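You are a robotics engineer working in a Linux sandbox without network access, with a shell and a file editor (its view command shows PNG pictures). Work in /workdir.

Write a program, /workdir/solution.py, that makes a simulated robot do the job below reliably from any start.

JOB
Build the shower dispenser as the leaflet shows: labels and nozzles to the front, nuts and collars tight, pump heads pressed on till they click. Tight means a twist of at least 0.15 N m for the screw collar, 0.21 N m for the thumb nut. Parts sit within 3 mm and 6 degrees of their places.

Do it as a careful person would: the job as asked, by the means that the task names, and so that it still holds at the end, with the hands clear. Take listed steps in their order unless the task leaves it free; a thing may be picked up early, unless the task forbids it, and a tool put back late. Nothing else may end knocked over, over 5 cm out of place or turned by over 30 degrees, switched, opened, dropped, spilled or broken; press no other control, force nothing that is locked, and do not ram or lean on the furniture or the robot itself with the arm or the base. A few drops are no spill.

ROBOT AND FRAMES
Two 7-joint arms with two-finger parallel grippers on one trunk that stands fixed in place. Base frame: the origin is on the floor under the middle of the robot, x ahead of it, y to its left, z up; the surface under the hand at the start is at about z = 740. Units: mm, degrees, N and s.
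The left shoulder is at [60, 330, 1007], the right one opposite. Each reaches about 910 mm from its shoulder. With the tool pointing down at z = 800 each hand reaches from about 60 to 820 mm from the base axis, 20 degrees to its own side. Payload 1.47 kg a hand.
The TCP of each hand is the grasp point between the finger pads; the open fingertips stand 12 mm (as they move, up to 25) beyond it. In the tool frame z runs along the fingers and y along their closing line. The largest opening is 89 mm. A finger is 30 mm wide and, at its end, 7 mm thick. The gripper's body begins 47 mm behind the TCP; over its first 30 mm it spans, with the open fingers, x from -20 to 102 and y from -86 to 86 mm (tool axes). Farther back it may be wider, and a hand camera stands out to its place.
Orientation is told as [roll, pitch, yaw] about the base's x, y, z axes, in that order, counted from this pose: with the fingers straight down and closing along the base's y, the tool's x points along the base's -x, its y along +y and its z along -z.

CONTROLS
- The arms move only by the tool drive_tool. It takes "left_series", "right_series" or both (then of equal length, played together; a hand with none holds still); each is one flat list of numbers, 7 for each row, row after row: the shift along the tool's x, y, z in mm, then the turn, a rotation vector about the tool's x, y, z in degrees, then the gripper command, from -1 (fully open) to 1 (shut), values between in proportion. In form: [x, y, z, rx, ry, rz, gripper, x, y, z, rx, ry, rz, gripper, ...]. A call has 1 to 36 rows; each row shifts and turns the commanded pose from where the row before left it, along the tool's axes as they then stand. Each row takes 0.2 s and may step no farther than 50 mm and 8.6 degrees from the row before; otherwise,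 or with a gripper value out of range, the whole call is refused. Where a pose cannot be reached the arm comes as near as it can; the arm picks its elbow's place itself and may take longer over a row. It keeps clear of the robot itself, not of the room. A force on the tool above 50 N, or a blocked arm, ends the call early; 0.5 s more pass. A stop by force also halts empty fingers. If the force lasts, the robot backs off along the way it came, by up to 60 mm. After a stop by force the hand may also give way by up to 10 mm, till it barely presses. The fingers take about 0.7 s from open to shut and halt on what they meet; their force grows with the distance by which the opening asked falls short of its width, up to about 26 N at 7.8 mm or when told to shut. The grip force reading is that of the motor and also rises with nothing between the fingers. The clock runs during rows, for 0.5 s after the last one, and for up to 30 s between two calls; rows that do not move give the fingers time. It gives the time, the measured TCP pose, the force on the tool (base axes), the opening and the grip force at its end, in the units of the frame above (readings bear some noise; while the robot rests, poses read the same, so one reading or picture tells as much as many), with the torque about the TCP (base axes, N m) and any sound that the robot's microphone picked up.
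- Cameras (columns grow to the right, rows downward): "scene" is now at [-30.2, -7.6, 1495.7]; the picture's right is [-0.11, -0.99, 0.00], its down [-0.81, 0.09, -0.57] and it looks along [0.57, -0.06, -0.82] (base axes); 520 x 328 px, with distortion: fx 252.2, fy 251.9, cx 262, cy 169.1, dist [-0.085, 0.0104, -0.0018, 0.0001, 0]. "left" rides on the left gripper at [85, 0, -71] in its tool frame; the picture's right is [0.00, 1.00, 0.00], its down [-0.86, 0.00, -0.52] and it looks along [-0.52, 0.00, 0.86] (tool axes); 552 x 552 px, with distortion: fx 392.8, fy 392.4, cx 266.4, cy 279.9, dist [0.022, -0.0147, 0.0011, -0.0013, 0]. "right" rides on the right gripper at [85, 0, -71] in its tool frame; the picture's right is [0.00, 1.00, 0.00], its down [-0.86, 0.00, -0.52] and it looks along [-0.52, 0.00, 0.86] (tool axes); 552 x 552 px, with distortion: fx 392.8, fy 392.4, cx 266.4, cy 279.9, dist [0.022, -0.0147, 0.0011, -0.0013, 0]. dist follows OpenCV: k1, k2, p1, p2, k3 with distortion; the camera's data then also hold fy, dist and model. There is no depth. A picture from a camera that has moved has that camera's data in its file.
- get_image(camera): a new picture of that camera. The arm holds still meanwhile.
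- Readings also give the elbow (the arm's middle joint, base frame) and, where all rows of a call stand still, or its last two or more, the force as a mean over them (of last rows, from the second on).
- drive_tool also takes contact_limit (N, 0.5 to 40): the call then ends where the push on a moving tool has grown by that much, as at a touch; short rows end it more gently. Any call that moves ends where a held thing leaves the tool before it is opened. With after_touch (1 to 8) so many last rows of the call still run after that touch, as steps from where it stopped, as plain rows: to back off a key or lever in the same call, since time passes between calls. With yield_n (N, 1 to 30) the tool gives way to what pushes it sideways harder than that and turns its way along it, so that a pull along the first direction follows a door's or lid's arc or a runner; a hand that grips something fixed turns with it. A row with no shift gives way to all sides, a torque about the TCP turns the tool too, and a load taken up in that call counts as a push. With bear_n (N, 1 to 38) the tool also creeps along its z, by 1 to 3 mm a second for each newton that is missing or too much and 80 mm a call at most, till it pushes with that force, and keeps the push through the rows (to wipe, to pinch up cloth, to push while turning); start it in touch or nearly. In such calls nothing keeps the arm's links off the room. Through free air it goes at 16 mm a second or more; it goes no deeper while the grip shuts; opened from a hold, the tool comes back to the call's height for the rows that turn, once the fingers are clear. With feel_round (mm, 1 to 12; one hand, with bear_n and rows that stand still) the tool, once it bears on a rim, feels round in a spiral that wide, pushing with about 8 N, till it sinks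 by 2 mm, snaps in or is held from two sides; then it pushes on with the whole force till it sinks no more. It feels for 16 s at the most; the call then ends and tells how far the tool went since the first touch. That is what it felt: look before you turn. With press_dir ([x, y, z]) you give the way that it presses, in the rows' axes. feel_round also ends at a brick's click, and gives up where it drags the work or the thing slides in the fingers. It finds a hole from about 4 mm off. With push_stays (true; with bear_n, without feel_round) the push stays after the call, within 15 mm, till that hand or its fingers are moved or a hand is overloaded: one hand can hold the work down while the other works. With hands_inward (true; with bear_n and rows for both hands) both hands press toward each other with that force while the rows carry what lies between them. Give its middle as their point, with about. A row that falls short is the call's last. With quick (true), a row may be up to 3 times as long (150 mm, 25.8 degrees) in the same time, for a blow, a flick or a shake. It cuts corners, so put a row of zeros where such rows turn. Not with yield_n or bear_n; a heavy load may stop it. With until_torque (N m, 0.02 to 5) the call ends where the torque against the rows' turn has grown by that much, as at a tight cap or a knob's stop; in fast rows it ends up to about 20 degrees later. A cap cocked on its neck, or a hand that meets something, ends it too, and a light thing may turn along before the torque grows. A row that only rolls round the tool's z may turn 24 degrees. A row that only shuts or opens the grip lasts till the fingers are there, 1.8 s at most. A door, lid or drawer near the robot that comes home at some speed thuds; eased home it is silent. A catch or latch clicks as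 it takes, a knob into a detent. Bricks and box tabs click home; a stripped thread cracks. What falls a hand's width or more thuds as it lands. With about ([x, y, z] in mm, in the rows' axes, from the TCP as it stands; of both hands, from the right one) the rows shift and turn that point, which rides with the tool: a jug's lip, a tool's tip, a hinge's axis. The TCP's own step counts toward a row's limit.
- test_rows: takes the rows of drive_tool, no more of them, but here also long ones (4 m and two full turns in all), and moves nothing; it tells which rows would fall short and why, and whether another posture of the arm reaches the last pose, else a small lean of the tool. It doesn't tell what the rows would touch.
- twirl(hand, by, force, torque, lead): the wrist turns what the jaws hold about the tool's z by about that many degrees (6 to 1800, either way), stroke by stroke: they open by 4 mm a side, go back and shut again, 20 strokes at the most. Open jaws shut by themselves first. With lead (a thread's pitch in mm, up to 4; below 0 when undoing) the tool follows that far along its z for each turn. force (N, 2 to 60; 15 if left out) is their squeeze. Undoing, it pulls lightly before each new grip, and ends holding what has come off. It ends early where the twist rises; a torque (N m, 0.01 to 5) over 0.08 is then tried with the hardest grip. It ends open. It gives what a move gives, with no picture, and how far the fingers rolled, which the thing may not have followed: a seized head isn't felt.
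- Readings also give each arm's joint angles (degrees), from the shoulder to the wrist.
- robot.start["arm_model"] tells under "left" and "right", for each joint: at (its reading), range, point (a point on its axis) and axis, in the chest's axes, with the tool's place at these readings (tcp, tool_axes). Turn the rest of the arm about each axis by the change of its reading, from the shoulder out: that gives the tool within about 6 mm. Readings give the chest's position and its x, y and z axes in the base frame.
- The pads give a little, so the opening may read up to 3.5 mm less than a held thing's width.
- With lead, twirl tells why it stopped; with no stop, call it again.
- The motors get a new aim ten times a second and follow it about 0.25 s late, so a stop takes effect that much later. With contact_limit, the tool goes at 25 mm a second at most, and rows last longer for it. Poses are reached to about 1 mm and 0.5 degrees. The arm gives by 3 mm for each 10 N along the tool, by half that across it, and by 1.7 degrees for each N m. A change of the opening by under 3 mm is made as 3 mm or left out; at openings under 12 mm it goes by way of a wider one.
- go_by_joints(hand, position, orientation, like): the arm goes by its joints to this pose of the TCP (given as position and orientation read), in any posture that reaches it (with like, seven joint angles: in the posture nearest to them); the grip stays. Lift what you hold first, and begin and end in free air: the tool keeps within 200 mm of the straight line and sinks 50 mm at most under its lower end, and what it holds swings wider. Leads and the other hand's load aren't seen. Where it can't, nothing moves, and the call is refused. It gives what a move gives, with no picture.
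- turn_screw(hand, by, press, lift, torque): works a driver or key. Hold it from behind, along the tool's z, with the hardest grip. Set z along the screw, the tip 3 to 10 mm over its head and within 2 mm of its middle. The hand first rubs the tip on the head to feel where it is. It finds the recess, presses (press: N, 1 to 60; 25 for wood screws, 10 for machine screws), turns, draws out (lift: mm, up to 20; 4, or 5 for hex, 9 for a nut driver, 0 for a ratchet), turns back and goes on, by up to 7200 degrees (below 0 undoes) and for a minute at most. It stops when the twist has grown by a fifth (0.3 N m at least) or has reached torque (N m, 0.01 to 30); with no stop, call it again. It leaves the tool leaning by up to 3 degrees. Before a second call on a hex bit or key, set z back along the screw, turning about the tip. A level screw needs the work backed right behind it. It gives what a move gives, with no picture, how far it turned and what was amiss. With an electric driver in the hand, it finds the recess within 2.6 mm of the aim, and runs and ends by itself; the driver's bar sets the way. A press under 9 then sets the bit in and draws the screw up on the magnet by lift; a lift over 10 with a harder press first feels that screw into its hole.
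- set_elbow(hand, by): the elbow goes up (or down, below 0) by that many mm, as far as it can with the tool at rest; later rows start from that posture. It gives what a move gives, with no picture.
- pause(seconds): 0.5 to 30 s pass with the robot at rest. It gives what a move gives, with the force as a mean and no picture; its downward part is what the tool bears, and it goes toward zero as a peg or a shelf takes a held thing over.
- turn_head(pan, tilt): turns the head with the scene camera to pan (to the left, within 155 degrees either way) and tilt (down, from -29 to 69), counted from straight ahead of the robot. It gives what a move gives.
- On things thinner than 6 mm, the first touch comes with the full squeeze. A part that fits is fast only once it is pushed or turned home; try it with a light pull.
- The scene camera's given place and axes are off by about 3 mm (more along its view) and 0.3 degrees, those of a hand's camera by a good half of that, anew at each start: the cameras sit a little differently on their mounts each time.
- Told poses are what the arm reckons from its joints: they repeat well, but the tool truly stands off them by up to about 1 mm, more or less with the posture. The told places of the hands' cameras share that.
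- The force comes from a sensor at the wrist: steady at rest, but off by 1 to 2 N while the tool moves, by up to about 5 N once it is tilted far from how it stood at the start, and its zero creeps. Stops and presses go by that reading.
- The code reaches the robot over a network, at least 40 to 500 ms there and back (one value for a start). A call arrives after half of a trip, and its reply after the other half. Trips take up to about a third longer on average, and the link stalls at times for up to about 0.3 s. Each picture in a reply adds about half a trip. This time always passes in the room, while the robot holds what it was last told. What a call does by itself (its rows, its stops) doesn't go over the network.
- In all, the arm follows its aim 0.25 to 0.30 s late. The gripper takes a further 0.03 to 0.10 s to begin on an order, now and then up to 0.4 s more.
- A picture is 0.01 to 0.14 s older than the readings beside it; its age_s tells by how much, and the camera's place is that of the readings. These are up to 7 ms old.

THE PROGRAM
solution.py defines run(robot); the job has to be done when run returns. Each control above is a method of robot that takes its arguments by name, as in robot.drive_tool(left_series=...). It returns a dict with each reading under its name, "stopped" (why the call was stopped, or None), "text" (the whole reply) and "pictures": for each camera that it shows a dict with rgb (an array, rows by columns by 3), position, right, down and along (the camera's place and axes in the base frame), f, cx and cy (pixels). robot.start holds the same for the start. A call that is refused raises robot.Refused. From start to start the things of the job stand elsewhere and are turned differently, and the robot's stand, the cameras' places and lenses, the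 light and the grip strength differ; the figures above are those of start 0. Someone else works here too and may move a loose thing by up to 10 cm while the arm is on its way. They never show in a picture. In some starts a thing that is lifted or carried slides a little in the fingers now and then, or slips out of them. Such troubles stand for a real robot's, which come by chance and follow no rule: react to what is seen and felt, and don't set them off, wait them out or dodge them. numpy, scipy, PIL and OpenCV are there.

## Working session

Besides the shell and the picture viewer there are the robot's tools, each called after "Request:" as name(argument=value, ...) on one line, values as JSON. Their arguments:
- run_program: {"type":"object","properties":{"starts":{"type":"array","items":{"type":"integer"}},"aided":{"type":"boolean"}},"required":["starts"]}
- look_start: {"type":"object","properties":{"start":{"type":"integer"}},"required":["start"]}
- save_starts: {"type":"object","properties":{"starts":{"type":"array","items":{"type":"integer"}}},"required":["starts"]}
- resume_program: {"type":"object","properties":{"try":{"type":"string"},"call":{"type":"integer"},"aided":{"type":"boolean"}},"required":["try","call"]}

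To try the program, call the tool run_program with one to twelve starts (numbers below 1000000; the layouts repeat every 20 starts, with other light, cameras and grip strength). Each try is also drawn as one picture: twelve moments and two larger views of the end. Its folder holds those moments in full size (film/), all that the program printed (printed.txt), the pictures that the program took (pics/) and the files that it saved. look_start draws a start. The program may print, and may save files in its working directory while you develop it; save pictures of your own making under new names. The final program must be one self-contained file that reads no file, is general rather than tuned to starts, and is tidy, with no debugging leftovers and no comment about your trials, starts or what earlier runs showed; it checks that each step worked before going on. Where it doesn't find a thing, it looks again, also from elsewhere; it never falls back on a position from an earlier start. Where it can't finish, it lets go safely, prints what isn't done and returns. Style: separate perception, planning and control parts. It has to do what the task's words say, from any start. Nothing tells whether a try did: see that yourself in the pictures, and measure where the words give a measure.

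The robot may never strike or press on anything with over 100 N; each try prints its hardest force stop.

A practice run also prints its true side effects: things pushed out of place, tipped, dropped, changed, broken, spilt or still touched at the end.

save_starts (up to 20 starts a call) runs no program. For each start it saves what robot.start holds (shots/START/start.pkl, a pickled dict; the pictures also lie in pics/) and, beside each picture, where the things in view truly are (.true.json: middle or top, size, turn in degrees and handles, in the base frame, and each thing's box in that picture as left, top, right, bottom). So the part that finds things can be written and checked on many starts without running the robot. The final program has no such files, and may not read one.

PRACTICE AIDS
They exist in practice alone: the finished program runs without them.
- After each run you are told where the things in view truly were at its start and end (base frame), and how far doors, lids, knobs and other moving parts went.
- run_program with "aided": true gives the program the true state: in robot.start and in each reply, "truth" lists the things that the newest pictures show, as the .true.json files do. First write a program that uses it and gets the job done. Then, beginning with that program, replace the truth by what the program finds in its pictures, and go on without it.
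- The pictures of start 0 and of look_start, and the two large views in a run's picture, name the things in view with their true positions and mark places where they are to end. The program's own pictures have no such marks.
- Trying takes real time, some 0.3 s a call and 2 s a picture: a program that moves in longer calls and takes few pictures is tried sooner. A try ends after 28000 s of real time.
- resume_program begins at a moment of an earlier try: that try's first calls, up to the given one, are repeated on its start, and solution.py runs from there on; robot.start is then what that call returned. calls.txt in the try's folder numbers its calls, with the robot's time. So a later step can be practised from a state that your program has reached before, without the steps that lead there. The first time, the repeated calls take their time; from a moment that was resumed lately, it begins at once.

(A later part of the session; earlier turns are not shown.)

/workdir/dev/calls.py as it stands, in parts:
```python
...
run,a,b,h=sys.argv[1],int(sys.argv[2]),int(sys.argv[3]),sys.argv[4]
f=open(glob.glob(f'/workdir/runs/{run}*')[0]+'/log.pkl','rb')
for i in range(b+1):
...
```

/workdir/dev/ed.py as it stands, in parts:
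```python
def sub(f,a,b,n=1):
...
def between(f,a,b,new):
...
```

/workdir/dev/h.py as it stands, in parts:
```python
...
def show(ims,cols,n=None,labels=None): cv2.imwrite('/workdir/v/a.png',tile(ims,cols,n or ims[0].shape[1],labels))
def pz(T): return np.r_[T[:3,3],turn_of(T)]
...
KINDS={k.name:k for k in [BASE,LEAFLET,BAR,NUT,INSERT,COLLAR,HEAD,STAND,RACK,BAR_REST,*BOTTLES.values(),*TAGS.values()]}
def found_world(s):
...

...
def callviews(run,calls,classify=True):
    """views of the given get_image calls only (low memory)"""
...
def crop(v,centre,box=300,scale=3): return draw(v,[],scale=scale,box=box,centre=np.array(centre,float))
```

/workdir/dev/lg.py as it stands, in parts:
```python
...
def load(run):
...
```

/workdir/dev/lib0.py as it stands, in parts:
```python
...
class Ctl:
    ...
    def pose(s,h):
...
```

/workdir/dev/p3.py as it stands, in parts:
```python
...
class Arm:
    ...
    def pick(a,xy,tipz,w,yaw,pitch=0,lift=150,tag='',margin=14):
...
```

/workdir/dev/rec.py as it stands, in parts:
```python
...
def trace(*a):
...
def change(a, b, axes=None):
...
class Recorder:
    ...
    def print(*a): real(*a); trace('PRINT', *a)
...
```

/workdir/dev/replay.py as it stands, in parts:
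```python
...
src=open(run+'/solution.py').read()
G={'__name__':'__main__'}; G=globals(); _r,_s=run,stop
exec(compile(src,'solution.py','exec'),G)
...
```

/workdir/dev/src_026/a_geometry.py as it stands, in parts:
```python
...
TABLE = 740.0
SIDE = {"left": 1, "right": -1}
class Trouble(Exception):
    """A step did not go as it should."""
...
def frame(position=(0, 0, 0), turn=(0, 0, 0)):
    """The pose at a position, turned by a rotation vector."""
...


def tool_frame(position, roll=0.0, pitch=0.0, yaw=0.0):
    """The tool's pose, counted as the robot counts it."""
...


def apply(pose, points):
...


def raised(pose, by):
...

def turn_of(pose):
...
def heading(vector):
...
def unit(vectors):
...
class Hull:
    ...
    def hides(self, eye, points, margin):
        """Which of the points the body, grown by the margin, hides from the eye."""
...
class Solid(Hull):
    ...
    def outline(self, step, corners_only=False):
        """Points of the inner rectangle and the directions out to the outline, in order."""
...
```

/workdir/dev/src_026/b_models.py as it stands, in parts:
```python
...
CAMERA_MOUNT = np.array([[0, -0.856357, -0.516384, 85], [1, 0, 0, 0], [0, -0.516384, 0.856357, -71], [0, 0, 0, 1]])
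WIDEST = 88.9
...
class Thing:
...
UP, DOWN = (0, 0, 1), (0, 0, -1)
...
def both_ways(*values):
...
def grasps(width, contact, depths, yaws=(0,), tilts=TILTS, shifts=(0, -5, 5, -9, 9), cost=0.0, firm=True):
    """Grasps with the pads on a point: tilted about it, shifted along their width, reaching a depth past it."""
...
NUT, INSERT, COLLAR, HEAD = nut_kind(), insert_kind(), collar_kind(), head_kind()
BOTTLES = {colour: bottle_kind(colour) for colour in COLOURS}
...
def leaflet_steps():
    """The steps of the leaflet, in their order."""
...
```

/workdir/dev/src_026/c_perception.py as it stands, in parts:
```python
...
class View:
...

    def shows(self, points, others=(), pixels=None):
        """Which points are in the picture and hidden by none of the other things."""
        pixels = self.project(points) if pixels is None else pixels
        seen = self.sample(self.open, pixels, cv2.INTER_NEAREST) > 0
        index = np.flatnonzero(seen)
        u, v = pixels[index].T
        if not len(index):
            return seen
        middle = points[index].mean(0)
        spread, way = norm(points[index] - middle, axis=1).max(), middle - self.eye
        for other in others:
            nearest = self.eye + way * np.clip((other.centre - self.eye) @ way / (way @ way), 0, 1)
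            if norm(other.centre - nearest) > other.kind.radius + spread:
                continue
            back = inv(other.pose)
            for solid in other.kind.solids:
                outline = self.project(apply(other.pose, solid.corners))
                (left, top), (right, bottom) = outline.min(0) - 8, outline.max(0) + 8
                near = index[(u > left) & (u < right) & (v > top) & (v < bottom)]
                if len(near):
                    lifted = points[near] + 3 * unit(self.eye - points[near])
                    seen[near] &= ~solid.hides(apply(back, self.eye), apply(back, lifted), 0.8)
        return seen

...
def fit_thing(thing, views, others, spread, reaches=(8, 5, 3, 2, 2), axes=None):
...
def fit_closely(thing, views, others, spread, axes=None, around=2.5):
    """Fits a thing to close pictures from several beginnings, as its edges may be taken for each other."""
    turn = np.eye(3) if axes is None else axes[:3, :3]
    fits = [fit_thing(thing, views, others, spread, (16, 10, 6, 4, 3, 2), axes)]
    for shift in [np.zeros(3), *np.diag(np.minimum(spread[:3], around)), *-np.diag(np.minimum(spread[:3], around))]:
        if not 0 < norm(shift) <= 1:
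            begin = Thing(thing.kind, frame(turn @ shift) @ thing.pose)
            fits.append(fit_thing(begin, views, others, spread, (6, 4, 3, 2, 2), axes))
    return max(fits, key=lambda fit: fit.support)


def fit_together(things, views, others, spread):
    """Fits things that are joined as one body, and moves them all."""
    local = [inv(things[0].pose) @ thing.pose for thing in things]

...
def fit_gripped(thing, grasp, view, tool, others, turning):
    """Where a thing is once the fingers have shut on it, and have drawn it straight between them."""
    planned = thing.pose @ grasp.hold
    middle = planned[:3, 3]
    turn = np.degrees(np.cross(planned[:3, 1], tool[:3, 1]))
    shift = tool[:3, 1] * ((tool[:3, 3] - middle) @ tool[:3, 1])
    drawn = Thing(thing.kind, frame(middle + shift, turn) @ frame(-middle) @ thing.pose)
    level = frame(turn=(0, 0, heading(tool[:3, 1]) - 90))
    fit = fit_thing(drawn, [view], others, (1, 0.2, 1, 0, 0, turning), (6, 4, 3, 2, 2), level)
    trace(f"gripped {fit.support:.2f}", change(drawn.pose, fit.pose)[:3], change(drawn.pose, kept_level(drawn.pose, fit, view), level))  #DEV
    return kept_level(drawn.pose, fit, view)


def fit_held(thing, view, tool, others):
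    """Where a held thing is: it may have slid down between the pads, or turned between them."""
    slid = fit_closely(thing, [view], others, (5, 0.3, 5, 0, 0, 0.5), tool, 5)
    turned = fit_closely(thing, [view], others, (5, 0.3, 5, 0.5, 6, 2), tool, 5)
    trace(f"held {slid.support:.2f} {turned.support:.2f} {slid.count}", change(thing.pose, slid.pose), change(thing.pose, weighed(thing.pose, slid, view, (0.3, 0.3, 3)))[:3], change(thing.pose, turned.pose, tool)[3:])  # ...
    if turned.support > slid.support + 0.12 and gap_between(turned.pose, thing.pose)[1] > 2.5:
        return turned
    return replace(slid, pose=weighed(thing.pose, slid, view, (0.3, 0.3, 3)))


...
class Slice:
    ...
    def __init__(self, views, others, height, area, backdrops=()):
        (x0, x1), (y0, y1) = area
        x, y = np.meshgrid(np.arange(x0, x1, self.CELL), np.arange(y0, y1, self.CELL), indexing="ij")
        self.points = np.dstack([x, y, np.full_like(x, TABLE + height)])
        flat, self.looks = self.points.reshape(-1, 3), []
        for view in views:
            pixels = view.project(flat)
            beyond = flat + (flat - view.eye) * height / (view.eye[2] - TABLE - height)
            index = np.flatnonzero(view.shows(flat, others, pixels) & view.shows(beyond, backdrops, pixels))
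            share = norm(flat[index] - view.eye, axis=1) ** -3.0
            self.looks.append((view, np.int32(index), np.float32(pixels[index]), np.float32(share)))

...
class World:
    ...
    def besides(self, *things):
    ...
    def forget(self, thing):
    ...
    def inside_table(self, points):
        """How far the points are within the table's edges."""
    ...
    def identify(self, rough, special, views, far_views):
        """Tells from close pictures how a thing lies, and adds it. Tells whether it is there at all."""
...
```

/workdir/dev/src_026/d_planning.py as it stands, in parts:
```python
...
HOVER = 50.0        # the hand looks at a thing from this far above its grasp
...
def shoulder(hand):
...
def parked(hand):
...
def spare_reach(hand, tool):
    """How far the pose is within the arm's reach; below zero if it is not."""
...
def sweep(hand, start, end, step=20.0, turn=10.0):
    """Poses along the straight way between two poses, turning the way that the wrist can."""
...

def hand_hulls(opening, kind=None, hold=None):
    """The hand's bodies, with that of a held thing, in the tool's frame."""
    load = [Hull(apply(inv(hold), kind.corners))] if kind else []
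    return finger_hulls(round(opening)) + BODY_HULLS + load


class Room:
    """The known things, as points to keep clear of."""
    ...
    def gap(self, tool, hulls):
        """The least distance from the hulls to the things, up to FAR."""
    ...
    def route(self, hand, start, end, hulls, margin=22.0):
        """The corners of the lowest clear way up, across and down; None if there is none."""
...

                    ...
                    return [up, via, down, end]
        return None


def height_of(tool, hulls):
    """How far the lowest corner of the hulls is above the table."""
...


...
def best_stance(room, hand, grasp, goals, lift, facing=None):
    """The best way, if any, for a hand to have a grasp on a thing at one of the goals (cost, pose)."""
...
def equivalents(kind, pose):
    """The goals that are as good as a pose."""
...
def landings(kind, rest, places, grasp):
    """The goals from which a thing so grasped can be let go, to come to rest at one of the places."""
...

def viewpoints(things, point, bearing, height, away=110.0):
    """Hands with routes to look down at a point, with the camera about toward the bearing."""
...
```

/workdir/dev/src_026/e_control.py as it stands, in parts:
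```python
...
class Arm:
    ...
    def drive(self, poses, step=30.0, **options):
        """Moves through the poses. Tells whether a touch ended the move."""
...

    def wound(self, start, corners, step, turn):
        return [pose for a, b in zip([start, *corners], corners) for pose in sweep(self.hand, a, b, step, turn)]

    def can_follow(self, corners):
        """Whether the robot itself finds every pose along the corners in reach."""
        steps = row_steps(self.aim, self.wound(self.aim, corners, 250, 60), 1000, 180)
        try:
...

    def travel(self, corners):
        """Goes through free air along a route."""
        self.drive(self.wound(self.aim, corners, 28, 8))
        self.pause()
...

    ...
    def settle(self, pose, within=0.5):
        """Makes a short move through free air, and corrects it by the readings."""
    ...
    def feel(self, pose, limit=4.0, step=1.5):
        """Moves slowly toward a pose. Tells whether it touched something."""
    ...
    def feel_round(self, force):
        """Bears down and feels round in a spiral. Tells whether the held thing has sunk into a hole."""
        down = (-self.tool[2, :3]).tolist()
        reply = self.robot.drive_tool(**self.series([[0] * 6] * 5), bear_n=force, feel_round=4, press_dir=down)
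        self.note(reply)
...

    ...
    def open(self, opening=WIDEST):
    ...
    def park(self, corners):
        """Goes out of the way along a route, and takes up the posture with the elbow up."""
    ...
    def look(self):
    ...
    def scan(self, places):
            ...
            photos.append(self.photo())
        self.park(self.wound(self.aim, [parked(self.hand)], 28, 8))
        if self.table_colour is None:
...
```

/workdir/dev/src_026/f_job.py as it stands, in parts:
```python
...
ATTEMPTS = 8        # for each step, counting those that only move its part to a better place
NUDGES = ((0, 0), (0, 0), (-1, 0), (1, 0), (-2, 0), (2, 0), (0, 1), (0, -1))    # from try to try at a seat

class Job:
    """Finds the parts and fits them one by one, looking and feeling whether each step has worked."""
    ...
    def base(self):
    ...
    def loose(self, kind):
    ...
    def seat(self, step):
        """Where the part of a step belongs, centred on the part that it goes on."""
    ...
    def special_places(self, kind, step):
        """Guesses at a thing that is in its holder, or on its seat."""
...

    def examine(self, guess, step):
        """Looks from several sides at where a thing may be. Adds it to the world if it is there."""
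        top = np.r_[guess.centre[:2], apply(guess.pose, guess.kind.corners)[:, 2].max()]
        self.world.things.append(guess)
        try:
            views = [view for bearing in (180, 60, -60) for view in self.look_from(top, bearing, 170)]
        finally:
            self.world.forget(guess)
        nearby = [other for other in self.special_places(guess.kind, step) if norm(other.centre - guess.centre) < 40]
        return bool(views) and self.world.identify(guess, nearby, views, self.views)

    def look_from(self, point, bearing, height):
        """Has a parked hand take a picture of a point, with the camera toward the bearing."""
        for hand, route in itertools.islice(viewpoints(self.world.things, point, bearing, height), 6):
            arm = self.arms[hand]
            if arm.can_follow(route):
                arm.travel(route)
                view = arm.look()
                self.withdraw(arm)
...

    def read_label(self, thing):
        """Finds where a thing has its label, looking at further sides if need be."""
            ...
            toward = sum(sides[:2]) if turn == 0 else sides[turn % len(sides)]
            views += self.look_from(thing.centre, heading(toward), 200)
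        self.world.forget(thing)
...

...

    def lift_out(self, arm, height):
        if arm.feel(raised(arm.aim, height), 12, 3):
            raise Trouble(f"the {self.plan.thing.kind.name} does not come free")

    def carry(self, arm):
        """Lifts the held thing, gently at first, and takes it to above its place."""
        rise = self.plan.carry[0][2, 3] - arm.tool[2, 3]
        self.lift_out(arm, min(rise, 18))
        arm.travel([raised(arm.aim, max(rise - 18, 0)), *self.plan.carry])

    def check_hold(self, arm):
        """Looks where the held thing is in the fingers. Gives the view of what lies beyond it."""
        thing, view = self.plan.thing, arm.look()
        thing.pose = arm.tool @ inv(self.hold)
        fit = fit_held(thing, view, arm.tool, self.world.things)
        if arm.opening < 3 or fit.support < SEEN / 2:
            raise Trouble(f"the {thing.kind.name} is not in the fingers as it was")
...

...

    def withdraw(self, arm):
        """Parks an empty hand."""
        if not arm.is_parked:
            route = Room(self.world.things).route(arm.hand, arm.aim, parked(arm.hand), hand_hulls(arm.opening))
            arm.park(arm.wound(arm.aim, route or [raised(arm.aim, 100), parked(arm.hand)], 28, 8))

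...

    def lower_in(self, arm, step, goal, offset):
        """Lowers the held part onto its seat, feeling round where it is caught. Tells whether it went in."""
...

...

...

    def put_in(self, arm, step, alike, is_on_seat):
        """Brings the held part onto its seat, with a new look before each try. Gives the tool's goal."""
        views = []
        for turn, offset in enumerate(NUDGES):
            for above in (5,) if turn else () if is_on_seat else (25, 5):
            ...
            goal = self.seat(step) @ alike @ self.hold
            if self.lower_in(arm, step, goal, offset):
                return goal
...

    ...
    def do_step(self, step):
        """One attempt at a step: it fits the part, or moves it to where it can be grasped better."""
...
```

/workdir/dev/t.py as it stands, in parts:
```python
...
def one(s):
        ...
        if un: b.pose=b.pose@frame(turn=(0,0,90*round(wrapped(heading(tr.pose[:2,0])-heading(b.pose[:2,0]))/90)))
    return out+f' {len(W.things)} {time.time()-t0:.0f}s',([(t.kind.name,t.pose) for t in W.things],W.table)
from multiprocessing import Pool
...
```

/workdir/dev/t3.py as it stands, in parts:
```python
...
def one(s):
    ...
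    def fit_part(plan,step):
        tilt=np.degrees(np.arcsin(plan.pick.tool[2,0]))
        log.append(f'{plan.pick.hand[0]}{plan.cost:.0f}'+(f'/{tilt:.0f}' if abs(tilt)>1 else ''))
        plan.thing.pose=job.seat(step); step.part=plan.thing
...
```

```bash
cd /workdir && python3 dev/calls.py 026_start28 910 913 right | cut -c1-170; python3 dev/calls.py 026_start28 238 241 left | cut -c1-170; python3 dev/calls.py 026_start2 659 662 right | cut -c1-170;  python3 dev/calls.py 026_start2 933 936 right | cut -c1-170; awk '/^1137/{f=1} f' runs/026_start28/trace.txt | grep -v "^[0-9]* still" | cut -c1-200 | head -40
```

```text
911 drive {'right_series': 6, 'contact_limit': 12} [338.4, -450.2, 786.5] [0.2, 0.4, -179.7] F [0.6, 0.4, -1.1] w 22.1  
912 drive {'right_series': 30} [423.0, -155.5, 933.4] [0.0, -0.2, -40.9] F [0.9, 0.7, -0.8] w 0.0 thud stopped in row 23 (right hand): the held thing left the tool
913 pause {'seconds': 0.5} [423.0, -155.5, 933.3] [0.0, -0.2, -40.9] F [0.8, 0.7, -1.1] w 0.0  
239 drive {'left_series': 6, 'contact_limit': 12} [529.0, 556.0, 857.4] [0.0, -0.1, 53.7] F [0.2, -0.2, -2.5] w 45.9  
240 drive {'left_series': 36} [529.6, 555.9, 969.4] [0.5, 0.1, 53.6] F [0.2, -0.4, -0.6] w 0.0  stopped in row 5 (left hand): the held thing left the tool; 
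241 pause {'seconds': 0.5} [529.5, 555.8, 969.5] [0.5, 0.1, 53.6] F [0.1, -0.5, -0.7] w 0.0  
660 drive {'right_series': 2} [572.4, -68.5, 1010.0] [0.1, 0.1, -0.1] F [0.8, -0.2, -1.0] w 7.9  
661 pause {'seconds': 0.5} [572.2, -68.2, 1010.0] [0.1, 0.1, -0.1] F [0.8, 0.0, -1.1] w 7.9  
934 drive {'left_series': 7} [330.2, -479.9, 1100.1] [-0.1, 0.2, -69.8] F [0.6, 0.5, -0.9] w 88.8  
935 pause {'seconds': 0.5} [330.2, -480.0, 1100.1] [-0.1, 0.2, -69.8] F [0.4, 0.5, -0.9] w 88.8  
936 pause {'seconds': 0.5} [330.2, -480.0, 1100.1] [-0.1, 0.2, -69.8] F [0.6, 0.6, -1.1] w 88.8  
1137 identify pump head [(8, 0, 911), (7, 0, 903), (6, 89, 770), (5, 89, 770), (5, 89, 770), (2, 89, 770), (10, 83, 761), (9, 5, 901), (8, 5, 912), (8, 5, 902)]
1137 survey 22 ['pump head']
1137 PRINT Trouble: no pump head is to be found.
1191 seek pump head 26.3 [614.6,-343.7,749.2] 180.0
1215 identify pump head [(21, 180, 749), (14, 89, 748), (11, 0, 749), (10, 89, 748), (8, 0, 749), (7, 180, 749), (6, 89, 748), (6, 89, 748), (21, 178, 748), (21, 171, 747), (14, 91, 746), (12, 1, 751)
1215 survey 23 []
1215 PRINT Trouble: there is no way to take the pump head to its place.
1269 seek pump head 14.5 [615.4,-346.6,748.1] 90.0
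1293 identify pump head [(13, 89, 748), (11, 179, 749), (11, 0, 749), (10, 89, 748), (7, 179, 749), (7, 89, 748), (5, 0, 749), (5, 89, 748), (18, 176, 746), (15, 93, 747), (14, 92, 745), (11, 6, 751)]
1293 seek pump head 13.9 [719.1,175.,749.2] 0.0
1317 identify pump head [(8, 0, 749), (7, 89, 770), (6, 89, 748), (6, 180, 749), (6, 180, 771), (6, 89, 770), (6, 89, 748), (5, 0, 771), (5, 89, 748), (5, 0, 771), (4, 89, 770), (4, 180, 749), (4, 0, 
1317 seek pump head 13.5 [727.5,-226.7,748.1] 90.0
1341 identify pump head [(14, 180, 749), (10, 180, 749), (8, 0, 749), (8, 180, 771), (7, 89, 770), (6, 0, 771), (6, 89, 748), (5, 89, 770), (5, 89, 770), (4, 89, 748), (4, 180, 771), (4, 89, 748), (4,
1341 survey 22 ['pump head']
1411 seek pump head 7.4 [559.3,-68.7,903.2] 0.0
1435 identify pump head [(8, 0, 903), (7, 0, 911), (8, 1, 902), (7, 4, 911), (7, 1, 902)]
1435 survey 22 ['pump head']
1435 PRINT Trouble: no pump head is to be found.
1489 seek pump head 16.5 [725.,-224.9,748.1] 90.0
1513 identify pump head [(12, 180, 749), (9, 0, 771), (8, 180, 771), (8, 0, 749), (8, 89, 770), (7, 89, 770), (7, 89, 770), (6, 0, 771), (6, 0, 749), (6, 89, 770), (5, 179, 771), (4, 89, 748), (4, 89,
1513 seek pump head 13.0 [718.2,173.,748.1] 90.0
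1537 identify pump head [(7, 89, 770), (6, 89, 770), (6, 0, 771), (6, 180, 771), (5, 0, 749), (5, 180, 749), (5, 89, 770), (4, 89, 748), (4, 89, 748), (3, 0, 771), (3, 89, 770), (3, 180, 749), (3, 0, 
1537 seek pump head 8.4 [560.1,-68.9,911.8] 0.0
1561 identify pump head [(7, 0, 903), (6, 0, 911), (8, 1, 903), (6, 3, 912), (6, 3, 911)]
1561 survey 22 ['pump head']
1631 seek pump head 6.9 [559.3,-68.8,903.2] 0.0
1655 identify pump head [(9, 0, 903), (8, 0, 911), (9, 4, 902), (8, 3, 902), (7, 4, 911)]
1655 survey 22 ['pump head']
1655 PRINT Trouble: no pump head is to be found.
1709 seek pump head 27.3 [614.6,-343.8,749.2] 180.0
1733 identify pump head [(24, 179, 749), (15, 89, 748), (12, 0, 749), (11, 89, 748), (7, 0, 749), (6, 89, 748), (6, 89, 748), (3, 180, 749), (24, 171, 747), (23, 178, 749), (16, 94, 747), (12, 9, 751)
1733 survey 23 []
1733 PRINT Trouble: there is no way to take the pump head to its place.
1787 seek pump head 16.0 [725.4,-224.8,748.1] 90.0
1811 identify pump head [(13, 180, 749), (10, 0, 749), (9, 180, 749), (8, 0, 771), (8, 89, 770), (7, 89, 770), (6, 180, 771), (6, 89, 770), (6, 89, 748), (4, 89, 770), (4, 89, 748), (4, 89, 748), (4, 
1811 seek pump head 13.3 [717.7,174.3,749.2] 0.0
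1835 identify pump head [(7, 0, 771), (6, 180, 771), (6, 89, 770), (5, 180, 749), (5, 180, 771), (5, 0, 749), (4, 89, 748), (4, 89, 770), (4, 180, 749), (3, 89, 748), (3, 89, 770), (3, 89, 748), (3, 0
1835 seek pump head 8.5 [559.5,-69.,911.8] 0.0
1859 identify pump head [(8, 0, 903), (7, 0, 911), (10, 9, 902), (8, 3, 913), (8, 6, 913)]
1859 survey 22 ['pump head']
```

View /workdir/runs/026_start28/film.png

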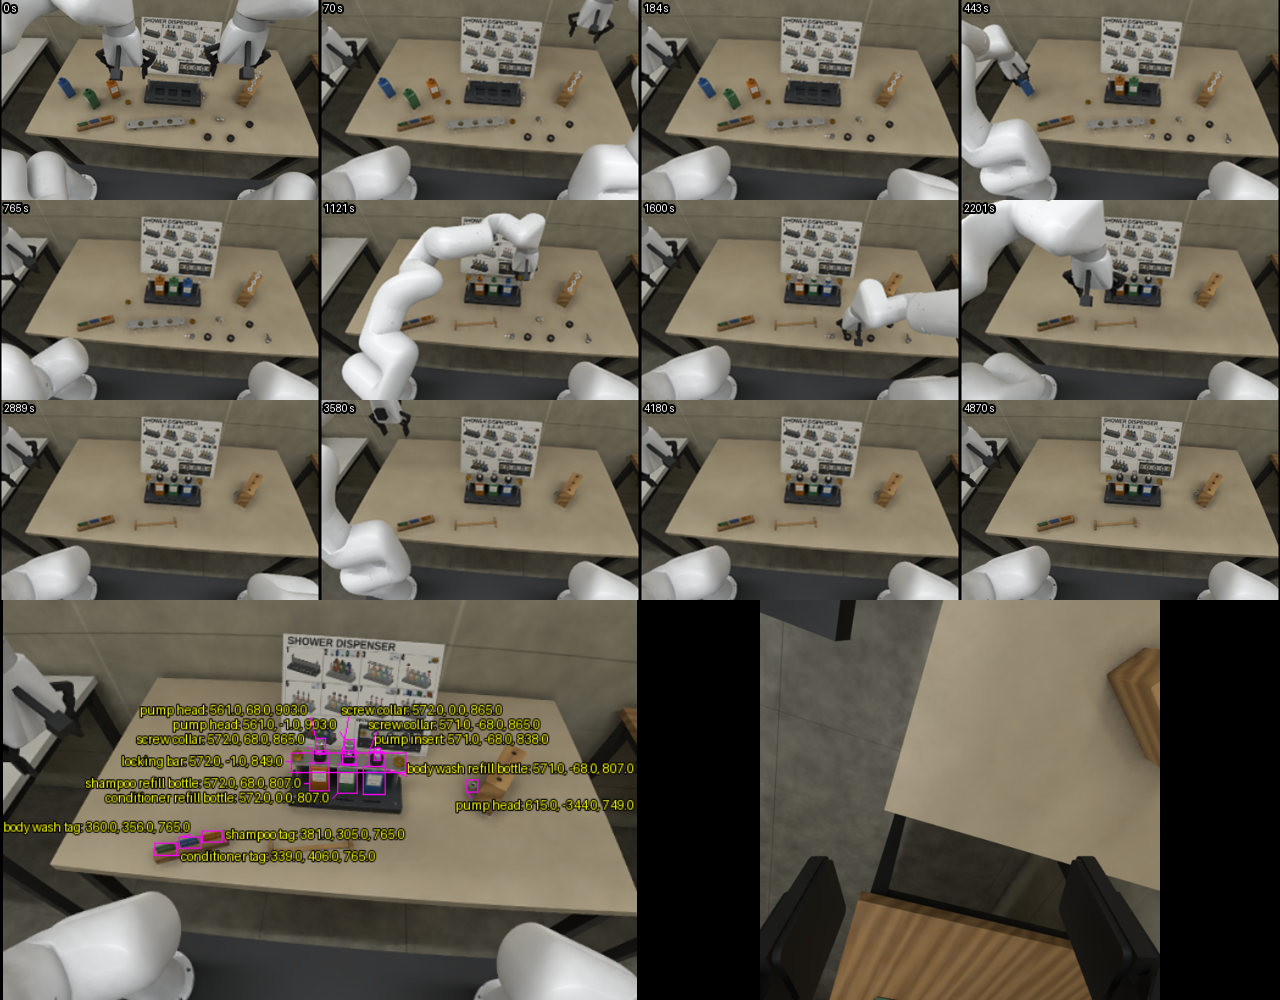

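```bash
cd /workdir && sed -i "s#glob.glob(f'/workdir/runs/{run}\*')\[0\]#sorted(glob.glob(f'/workdir/runs/{run}*'))[0]#" dev/h.py dev/calls.py dev/lg.py && python3 dev/calls.py 026_start2 659 662 right | cut -c1-170;  python3 dev/calls.py 026_start2 933 936 right | cut -c1-170
cat > /tmp/d1.py <<'E'
exec(open('/workdir/dev/h.py').read())
ims=[];lab=[]
for run,rng,c in (('026_start28',range(1192,1216),(615,-344,749)),('026_start2',range(995,1019),(370,-43,749)),('026_start28',range(972,996),(727,-227,749)),('026_start2',range(721,737),(681,62,749))):
    V=callviews(run,list(rng))
    for i,v in V.items():
        ims.append(crop(v,c,400,4)); lab.append(f'{run[-2:]} {i}')
show(ims,4,400,labels=lab)
E
python3 /tmp/d1.py
```

```text
660 drive {'right_series': 6, 'contact_limit': 12} [589.4, -349.5, 786.0] [-0.2, 0.3, 37.2] F [0.5, -0.6, 0.5] w 22.0  
661 drive {'right_series': 36} [383.0, -162.1, 935.9] [0.4, 0.1, -160.1] F [0.8, -0.2, 0.3] w 0.0 thud stopped in row 27 (right hand): the held thing left the tool
662 pause {'seconds': 0.5} [382.9, -162.0, 936.0] [0.4, 0.0, -160.2] F [0.7, -0.5, 0.6] w 0.0 thud, thud 
934 drive {'right_series': 6, 'contact_limit': 12} [486.1, -243.4, 786.7] [0.2, 0.0, 38.6] F [0.6, -0.3, 0.0] w 21.6  
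935 drive {'right_series': 36} [385.6, -160.6, 929.9] [0.0, 0.1, 142.4] F [0.6, 0.2, 0.6] w 0.0 thud stopped in row 19 (right hand): the held thing left the tool
936 pause {'seconds': 0.5} [385.7, -160.5, 930.0] [0.1, 0.0, 142.3] F [0.8, 0.0, 0.5] w 0.0  
```

View /workdir/v/a.png

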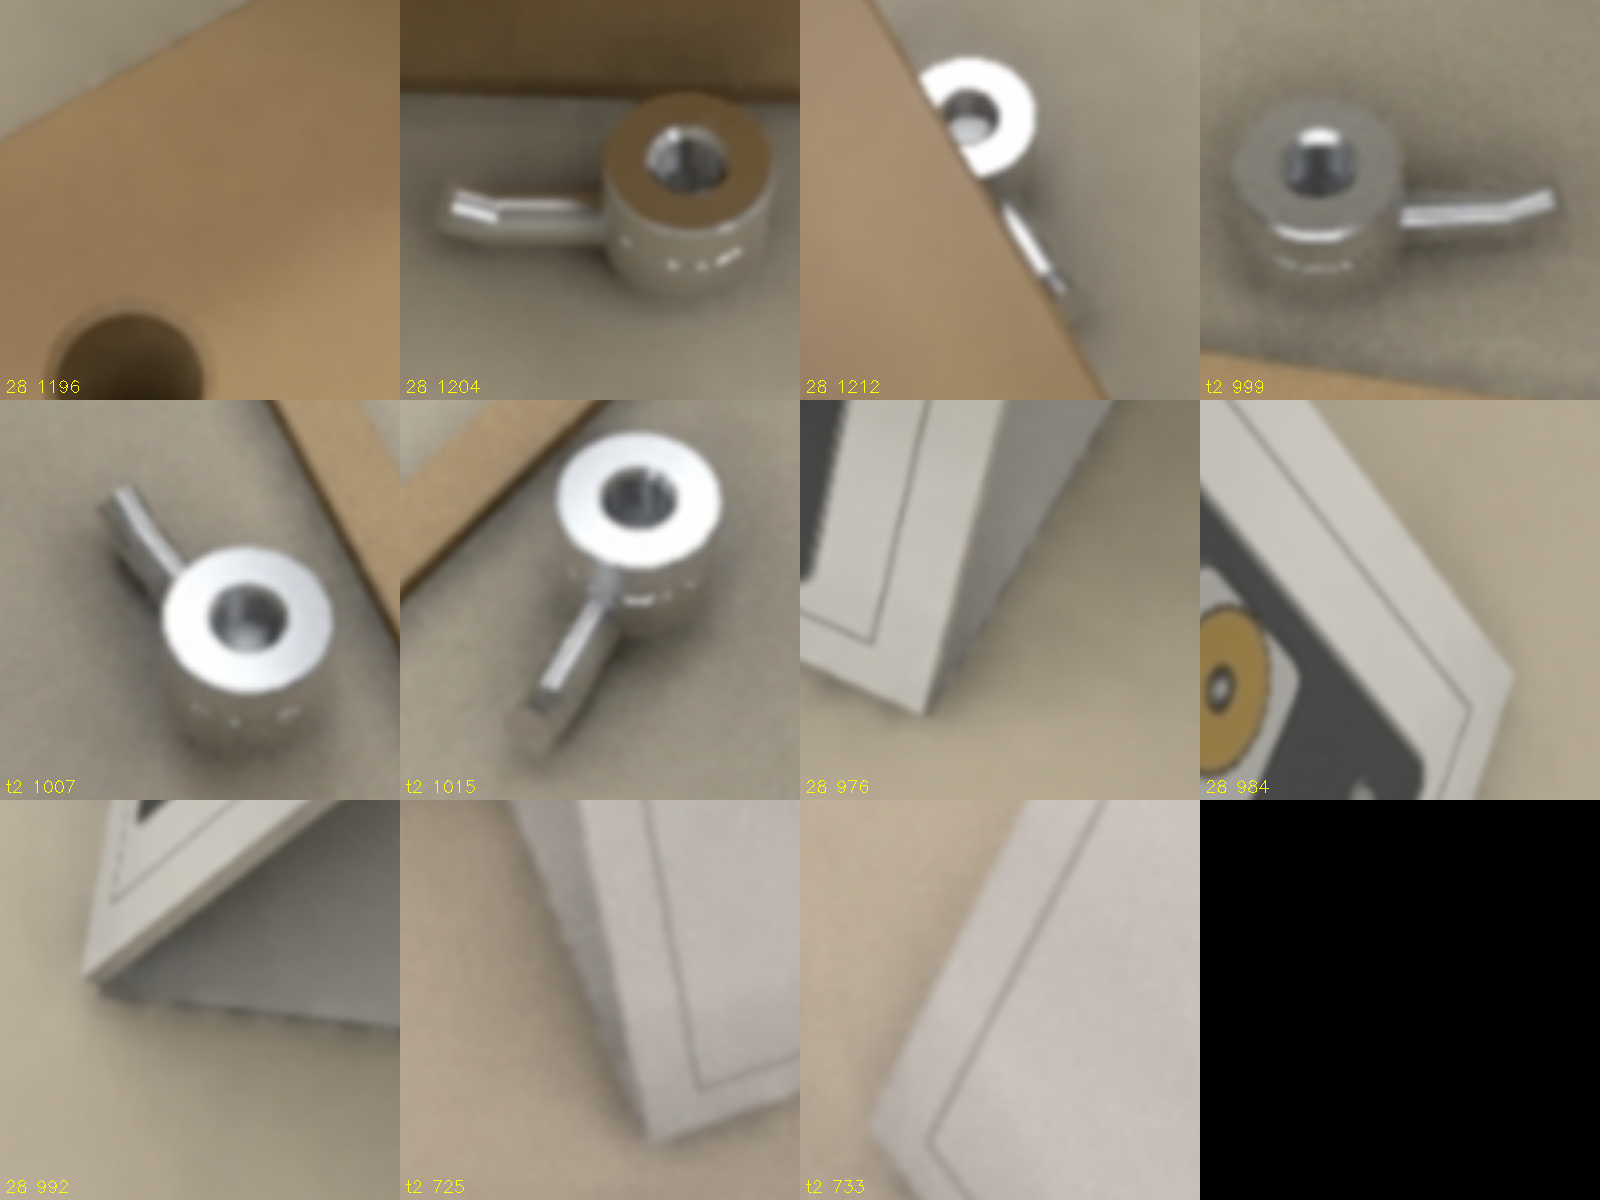

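```bash
cd /workdir && cat > /tmp/d1.py <<'E'
import pickle,glob,numpy as np
for run,ids in (('026_start2',(660,661,934,935)),('026_start28',(239,240,911,912))):
    f=open(f'runs/{run}/log.pkl','rb')
    for i in range(max(ids)+1):
        n,kw,r=pickle.load(f)
        if i in ids:
            h=list(kw)[0].split('_')[0]; S=np.array(kw[h+'_series']).reshape(-1,7)
            print(run,i,r['t'],r[h+'_joint angles'],r[h+'_elbow'],len(S),np.linalg.norm(S[:,:3],axis=1).round().astype(int).tolist() if len(S)>8 else '')
E
python3 /tmp/d1.py
```

```text
026_start2 660 1710.4 [-26.8, 28.9, 26.3, 113.7, -19.2, 41.7, 154.0] [234.1, -392.1, 1241.1] 6 
026_start2 661 1716.7 [-9.8, -22.5, 35.0, 140.5, 14.4, 59.0, -4.3] [-5.9, -288.1, 1293.9] 36 [27, 27, 27, 27, 27, 1, 13, 13, 13, 13, 13, 13, 13, 13, 13, 13, 13, 13, 13, 13, 13, 13, 13, 13, 13, 13, 13, 13, 13, 13, 13, 13, 13, 13, 13, 13]
026_start2 934 2324.2 [-97.7, -36.7, 108.9, 132.3, 50.9, 47.1, 116.8] [134.2, -149.0, 1231.9] 6 
026_start2 935 2329.0 [-31.7, -30.4, 54.2, 139.6, 27.5, 62.3, 42.3] [-20.9, -230.0, 1275.0] 36 [26, 26, 26, 26, 26, 1, 10, 10, 10, 10, 10, 10, 10, 10, 10, 10, 10, 10, 10, 10, 10, 10, 10, 10, 10, 10, 14, 14, 14, 14, 14, 14, 14, 14, 14, 14]
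026_start28 239 443.4 [-23.4, 17.0, -2.4, 114.2, 0.9, 48.7, -152.7] [184.0, 386.0, 1272.0] 6 
026_start28 240 445.2 [-23.3, 9.9, -2.4, 104.3, 0.1, 66.1, -152.1] [152.9, 372.1, 1286.9] 36 [24, 24, 24, 24, 24, 24, 2, 22, 22, 22, 22, 22, 22, 22, 22, 22, 22, 22, 22, 22, 22, 22, 22, 22, 22, 22, 22, 22, 22, 22, 22, 22, 22, 22, 22, 24]
026_start28 911 2150.1 [-46.5, -10.5, 25.3, 162.9, 10.0, 26.5, -30.8] [72.1, -309.8, 1303.9] 6 
026_start28 912 2155.6 [2.7, -11.4, 22.2, 134.0, 4.9, 56.6, -117.4] [49.0, -310.9, 1303.8] 30 [24, 24, 24, 1, 18, 18, 18, 18, 18, 18, 18, 18, 18, 18, 18, 18, 28, 28, 28, 28, 28, 28, 28, 28, 28, 28, 28, 28, 28, 0]
```

```bash
cd /workdir && python3 - <<'E'
exec(open('dev/ed.py').read())
P='c_perception.py'
sub(P,'''            fits.append(fit_thing(begin, views, others, spread, (6, 4, 3, 2, 2), axes))
    return max(fits, key=lambda fit: fit.support)
''','''            fits.append(fit_thing(begin, views, others, spread, (6, 4, 3, 2, 2), axes))
    best = max(fits, key=lambda fit: fit.support).pose
    for yaw in both_ways(4, 8) if spread[5] > 1 else []:
        begin = Thing(thing.kind, best @ frame(turn=yaw * turn[:, 2] @ best[:3, :3]))
        fits.append(fit_thing(begin, views, others, spread, (3, 2, 2), axes))
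    return max(fits, key=lambda fit: fit.support)
''')
sub(P,"fit = fit_thing(drawn, [view], others, (1, 0.2, 1, 0, 0, turning), (6, 4, 3, 2, 2), level)","fit = fit_closely(drawn, [view], others, (1, 0.2, 1, 0, 0, turning), level)")
sub(P,"turned = fit_closely(thing, [view], others, (5, 0.3, 5, 0.5, 6, 2), tool, 5)","turned = fit_closely(thing, [view], others, (5, 0.3, 5, 0.5, 6, 1), tool, 5)")
sub(P,"def shows(self, points, others=(), pixels=None):","def shows(self, points, others=(), pixels=None, margin=0.8):")
sub(P,"outline.min(0) - 8, outline.max(0) + 8","outline.min(0) - 10 * margin, outline.max(0) + 10 * margin")
sub(P,"apply(back, lifted), 0.8)","apply(back, lifted), margin)")
sub(P,"view.shows(beyond, backdrops, pixels))","view.shows(beyond, backdrops, pixels, 8))")
D='d_planning.py'
sub(D,'''def height_of(tool, hulls):''','''    def low_routes(self, hand, start, end, hulls):
        """Routes that keep low and rise late, the lowest first: a thing that slips should not fall far."""
        def exposure(corners):
            return sum(height_of(pose, hulls) for pose in winding(hand, start, corners))

        feet = [end[:3, 3] + share * (start - end)[:3, 3] for share in (0.3, 0.55)]
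        feet += [end[:3, 3] - (ahead, 0, 0) for ahead in (110, 150)]
        routes = [self.route(hand, start, end, hulls)]
        for foot in feet if end[2, 3] > start[2, 3] + 80 else []:
            low = self.route(hand, start, frame(np.r_[foot[:2], start[2, 3]] - end[:3, 3]) @ end, hulls)
            high = low and self.route(hand, low[-2], end, hulls)
            routes.append(high and low[:-1] + high)
        return sorted(filter(None, routes), key=exposure)


def height_of(tool, hulls):''')
s=open('src/'+D).read().replace('        return None\n\n\n    def low_routes','        return None\n\n    def low_routes'); open('src/'+D,'w').write(s)
sub(D,'''def hand_hulls(''','''def winding(hand, start, corners, step=28.0, turn=8.0):
    """Poses along a route."""
    return [pose for a, b in zip([start, *corners], corners) for pose in sweep(hand, a, b, step, turn)]


def hand_hulls(''')
between(D,'def viewpoints(',None,'''def viewpoints(things, target, bearing, height):
    """Hands with routes to look down at a thing, with the camera about toward the bearing."""
    room, hulls, point = Room([*things, target]), hand_hulls(WIDEST), target.centre
    hands = sorted(SIDE, key=lambda hand: norm(point - shoulder(hand)))
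    for away, turn, higher in itertools.product((110, 40), (0, 25, -25, 50, -50), (0, 50, 100)):
        eye = point + apply(frame(turn=(0, 0, bearing + turn)), (away, 0, height + higher))
        if any(solid.hides(apply(inv(other.pose), eye), apply(inv(other.pose), [point + (0, 0, 10)]), 4)
               for other in things if norm(other.centre - point) > 1 for solid in other.kind.solids):
            continue
        for pitch, hand in itertools.product((0, 20, -20), hands):
            tool = tool_frame(eye, 0, pitch, bearing + turn + 180) @ frame(-CAMERA_MOUNT[:3, 3])
            is_aimed = unit(point - eye) @ (tool @ CAMERA_MOUNT)[:3, 2] > 0.88
            if is_aimed and spare_reach(hand, tool) > 0 and room.gap(tool, hulls) > 25:
                route = room.route(hand, parked(hand), tool, hulls)
                if route:
                    yield hand, route
''')
C='e_control.py'
sub(C,'''    def wound(self, start, corners, step, turn):
        return [pose for a, b in zip([start, *corners], corners) for pose in sweep(self.hand, a, b, step, turn)]

''','')
sub(C,"self.wound(self.aim, corners, 250, 60)","winding(self.hand, self.aim, corners, 250, 60)")
sub(C,"self.drive(self.wound(self.aim, corners, 28, 8))","self.drive(winding(self.hand, self.aim, corners))")
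sub(C,"self.park(self.wound(self.aim, [parked(self.hand)], 28, 8))","self.park(winding(self.hand, self.aim, [parked(self.hand)]))")
sub(C,"bear_n=force, feel_round=4, press_dir=down","bear_n=force, feel_round=2.5, press_dir=down")
J='f_job.py'
sub(J,"arm.park(arm.wound(arm.aim, route or [raised(arm.aim, 100), parked(arm.hand)], 28, 8))","arm.park(winding(arm.hand, arm.aim, route or [raised(arm.aim, 100), parked(arm.hand)]))")
sub(J,"NUDGES = ((0, 0), (0, 0), (-1, 0), (1, 0), (-2, 0), (2, 0), (0, 1), (0, -1))    # from try to try at a seat","NUDGES = (0, -2.5, 2.5, 0, -4.5, 4.5)   # from try to try at a seat, along the pads, where the camera tells least")
between(J,'    def examine(self, guess, step):','    def read_label','''    def examine(self, guess, step):
        """Looks from several sides at where a thing may be. Adds it to the world if it is there."""
        views = [view for bearing in (180, 60, -60) for view in self.look_from(guess, bearing, 170)]
        nearby = [other for other in self.special_places(guess.kind, step) if norm(other.centre - guess.centre) < 40]
        return bool(views) and self.world.identify(guess, nearby, views, self.views)

    def look_from(self, thing, bearing, height):
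        """Has a parked hand take a picture of a thing, with the camera toward the bearing."""
        for hand, route in itertools.islice(viewpoints(self.world.things, thing, bearing, height), 6):
            arm = self.arms[hand]
            if arm.can_follow(route):
                arm.travel(route)
                view = arm.look()
                self.withdraw(arm, thing)
                return [view]
        return []

''')
sub(J,"self.look_from(thing.centre, heading(toward), 200)","self.look_from(thing, heading(toward), 200)")
sub(J,'''    def withdraw(self, arm):
        """Parks an empty hand."""
        if not arm.is_parked:
            route = Room(self.world.things).route(arm.hand, arm.aim, parked(arm.hand), hand_hulls(arm.opening))
''','''    def withdraw(self, arm, *guesses):
        """Parks an empty hand."""
        if not arm.is_parked:
            room = Room([*self.world.things, *guesses])
            route = room.route(arm.hand, arm.aim, parked(arm.hand), hand_hulls(arm.opening))
''')
between(J,'    def lift_out(self, arm, height):','    def check_hold','''    def lift_out(self, arm, height):
        if arm.feel(raised(arm.aim, height), 12, 3):
            self.hold = None
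            raise Trouble(f"the {self.plan.thing.kind.name} does not come free")

    def carry(self, arm):
        """Lifts the held thing, gently at first, and takes it to above its place."""
        plan = self.plan
        hulls = hand_hulls(plan.pick.grasp.width, plan.thing.kind, plan.pick.grasp.hold)
        routes = Room(self.world.things).low_routes(arm.hand, arm.aim, plan.carry[-1], hulls)
        route = next(filter(arm.can_follow, routes), plan.carry)
        trace("route", np.array([pose[:3, 3] for pose in route]).round().astype(int).tolist())  #DEV
        self.lift_out(arm, min(route[0][2, 3] - arm.aim[2, 3], 18))
        arm.travel([raised(arm.aim, route[0][2, 3] - arm.aim[2, 3]), *route])

''')
between(J,'    def lower_in(','    def put_in(','''    def lower_in(self, arm, step, goal, nudge):
        """Lowers the held part onto its seat, feeling round where it is caught. Tells whether it went in."""
        def height():
            return arm.tool[2, 3] - goal[2, 3]

        def is_home(slack=step.slack):
            trace(f"touch h={height():.1f}", (arm.tool - goal)[:2, 3], arm.force, arm.heard)  #DEV
            return "snap" in arm.heard if step.clicks else height() < step.loose + slack

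        arm.heard = ""
        arm.settle(frame(nudge * np.cross(goal[:3, 1], UP)) @ raised(goal, height()), 0.5)
        for _ in range(3):
            for limit in (7, 18) if step.clicks else (3.5, 8):
                arm.feel(raised(arm.aim, goal[2, 3] - 2 - 0.6 * limit - arm.aim[2, 3]), limit)
                if is_home():
                    return True
            before = height()
            if step.clicks and before < 2.5:
                return True
            is_in_hole = arm.feel_round(20 if step.clicks else 9)
            if is_home() or (is_in_hole and before - height() < 1 and is_home(2 * step.slack)):
                return True
            if not is_in_hole or before - height() < 2:
                break
        return False

''')
sub(J,"for turn, offset in enumerate(NUDGES):","for turn, nudge in enumerate(NUDGES):")
sub(J,"if self.lower_in(arm, step, goal, offset):","if self.lower_in(arm, step, goal, nudge):")
E
cat > /tmp/d1.py <<'E'
exec(open('/workdir/dev/h.py').read())
V=callviews('026_start17',[719,725,728,732])
T=Thing(HEAD,frame((496.8,-194.4+0,740),(0,0,0)))
tool=V[719].tool
T=Thing(HEAD,raised(tool,-50)@inv(HEAD.grasps[0].hold)); print(pz(T.pose))
for vs,sp in (([719],3),([719,725],2),([719,725,728],1),([732],1)):
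    for y in (0,-7):
        t=Thing(HEAD,T.pose@frame(turn=(0,0,y))); t0=time.time()
        f=fit_closely(t,[V[i] for i in vs],[],(sp,sp,2,0,0,4)); print(vs,y,round(f.support,2),change(T.pose,f.pose),round(time.time()-t0,1))
E
python3 /tmp/d1.py
```

```text
[ 485.45 -205.6   740.08    0.24    0.08  -89.9 ]
[719] 0 0.65 [-0.16  0.21 -1.95 -0.   -0.   -1.92] 0.1
[719] -7 0.65 [-0.17  0.26 -1.87  0.01  0.02 -1.95] 0.1
[719, 725] 0 0.69 [-0.06  0.51 -1.34 -0.   -0.   -1.74] 0.2
[719, 725] -7 0.69 [-0.08  0.35 -1.6   0.01  0.02 -1.72] 0.2
[719, 725, 728] 0 0.71 [-0.02  0.4  -1.55 -0.   -0.   -1.72] 0.2
[719, 725, 728] -7 0.72 [-0.03  0.39 -1.56  0.01  0.02 -1.69] 0.2
[732] 0 0.77 [-0.34  0.95 -0.86 -0.   -0.   -2.01] 0.1
[732] -7 0.79 [-0.3   1.21 -0.58  0.01  0.03 -1.05] 0.1
```

```bash
cd /workdir && cat > dev/t4.py <<'E'
"""python3 dev/t4.py KIND N : planner on fallen parts"""
exec(open('/workdir/dev/h.py').read())
class FakeArm:
    def can_follow(s,r): return True
def settle_pose(kind,pose):
    rest=max(((r,a) for r in kind.rests for a in kind.alike),key=lambda ra:(ra[0].pose@ra[1])[2,:3]@pose[2,:3]); R=rest[0].pose@rest[1]
    yaw=turn_of(pose@inv(R)); M=(pose@inv(R))[:3,:3]; y=np.degrees(np.arctan2(M[1,0]-M[0,1],M[0,0]+M[1,1]))
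    c=apply(pose,kind.centre); return frame((c[0],c[1],TABLE),(0,0,y))@R,kind.rests.index(rest[0])
def one(arg):
    name,seed=arg; cv2.setNumThreads(1); rng=np.random.default_rng(seed); s=seed%20
    W=found_world(s); t0=time.time()
    job=Job.__new__(Job); job.steps=leaflet_steps(); job.world=W; job.tried=collections.Counter(); job.arms={h:FakeArm() for h in SIDE}
    job.in_doubt=False; job.room_made=True; log=[]
    st=[x for x in job.steps if name in x.kind.name][-1]
    for x in job.steps[:job.steps.index(st)]:
        th=job.loose(x.kind)[0]; th.pose=job.seat(x); x.part=th
    th=job.loose(st.kind)[0]; W.forget(th); k=st.kind; r=(seed//3)%len(k.rests) if k not in BOTTLES.values() else 1
    for _ in range(999):
        p=job.base.pose[:3,3]+(-110,0,0)+rng.normal(size=3)*(110,190,0); th.pose=frame(p,(0,0,rng.uniform(0,360)))@k.rests[r].pose
        if W.inside_table(p)>20 and not any(Room([o]).gap(th.pose,k.solids)<0.5 for o in W.things): break
    W.things.append(th); th.front_known=True; gap=Room(W.besides(th)).gap(th.pose,k.solids); first=th.pose.copy()
    def relay(plan,step):
        plan.thing.pose,n=settle_pose(k,plan.place.pose); log.append(f'R{n}:{plan.cost:.0f}')
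    def fit_part(plan,step):
        log.append(f'{plan.pick.hand[0]}{plan.cost:.0f}'); step.part=plan.thing
    job.relay,job.fit_part=relay,fit_part
    for _ in range(5):
        if st.part: break
        try: job.do_step(st)
        except Trouble as e: log.append('!!'); break
    return bool(st.part),f'{seed} rest{r} {p[0]:.0f},{p[1]:.0f} gap {gap:.0f} '+' '.join(log)+f' {time.time()-t0:.0f}s',first
if __name__=='__main__':
    from multiprocessing import Pool
    for name in sys.argv[1].split(','):
        R=Pool(2).map(one,[(name,i) for i in eval(sys.argv[2])],1)
        print(name,sum(r[0] for r in R),'/',len(R)); print(' | '.join(r[1] for r in R if r[0] or 0) if len(sys.argv)>3 else '',*[r[1] for r in R if not r[0]],sep='\n')
E
time python3 dev/t4.py head "range(24)" v
```

```text
head 6 / 24
0 rest0 474,-75 gap 8 r5 3s | 1 rest0 429,-81 gap 21 r1 0s | 2 rest0 482,-150 gap 2 R0:9 r0 9s | 12 rest0 359,248 gap 30 l0 1s | 13 rest0 564,-685 gap 30 r1 0s | 14 rest0 636,-236 gap 17 r6 3s
3 rest1 585,-486 gap 18 !! 10s
4 rest1 289,-28 gap 30 !! 9s
5 rest1 374,-202 gap 30 !! 9s
6 rest2 627,388 gap 30 !! 11s
7 rest2 410,106 gap 30 !! 10s
8 rest2 566,264 gap 30 !! 10s
9 rest3 323,46 gap 30 !! 8s
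10 rest3 240,-138 gap 30 !! 10s
11 rest3 414,258 gap 30 !! 11s
15 rest1 252,-228 gap 30 !! 9s
16 rest1 355,-235 gap 30 !! 11s
17 rest1 487,-10 gap 10 !! 9s
18 rest2 413,-165 gap 30 !! 9s
19 rest2 321,88 gap 23 !! 11s
20 rest2 421,179 gap 22 !! 12s
21 rest3 549,237 gap 30 !! 12s
22 rest3 308,-279 gap 30 !! 9s
23 rest3 408,-405 gap 30 !! 9s
real	1m42.928s
user	3m16.457s
sys	0m0.088s
```

```bash
cd /workdir && cat > /tmp/d1.py <<'E'
exec(open('/workdir/dev/h.py').read())
k=KINDS[sys.argv[1]]; room=Room([])
for ri,r in enumerate(k.rests):
    print('rest',ri,'z of body',apply(r.pose,[(0,0,0),(0,0,18.5),(-33,0,10)]).round(1).tolist())
    C=collections.Counter()
    for g in k.grasps:
        picks=[best_stance(room,'right',g,equivalents(k,frame((400,-200,TABLE),(0,0,y))@r.pose),HOVER) for y in range(0,360,45)]
        n=sum(p is not None for p in picks)
        if not n: continue
        L=[j for j,r2 in enumerate(k.rests) if r2.slack and best_stance(room,'right',g,landings(k,r2,[frame((400,-200,TABLE),(0,0,y)) for y in range(0,360,45)],g),25)]
        tilt=round(np.degrees(np.arccos(-(r.pose@g.hold)[2,2])))
        C[(g.width,tilt,n,tuple(L),g.firm)]+=1
    print(sorted(C.items()))
E
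python3 /tmp/d1.py "pump head"
```

```text
rest 0 z of body [[11.3, 0.0, 0.0], [11.3, 0.0, 18.5], [-21.7, 0.0, 10.0]]
[((6.6, 0, 8, (0,), False), 4), ((6.6, 15, 8, (0,), False), 8), ((6.6, 30, 8, (0,), False), 6), ((6.6, 45, 6, (0,), False), 1), ((22, 0, 7, (0,), True), 40), ((22, 0, 8, (0,), True), 20), ((22, 15, 7, (0,), True), 39), ((22, 15, 8, (0,), True), 21), ((22, 30, 7, (0,), True), 18), ((22, 30, 8, (0,), True), 18), ((22, 45, 6, (0,), True), 4), ((22, 45, 7, (0,), True), 6), ((22, 45, 8, (0,), True), 2), ((22, 55, 6, (0,), True), 2), ((22, 55, 8, (0,), True), 2), ((44.6, 0, 8, (0,), False), 10), ((44.6, 20, 8, (0,), False), 14), ((44.6, 20, 8, (0, 1), False), 1), ((44.6, 20, 8, (0, 2), False), 1), ((44.6, 30, 8, (0,), False), 8), ((44.6, 40, 8, (0,), False), 6)]
rest 1 z of body [[11.0, 9.2, 10.9], [11.0, -9.2, 10.9], [-21.0, -0.8, 2.9]]
[]
rest 2 z of body [[11.0, -9.2, 10.9], [11.0, 9.2, 10.9], [-21.0, 0.8, 2.9]]
[]
rest 3 z of body [[11.3, 0.0, 18.5], [11.3, -0.0, 0.0], [-21.7, -0.0, 8.5]]
[((22, 0, 8, (), False), 2)]
```

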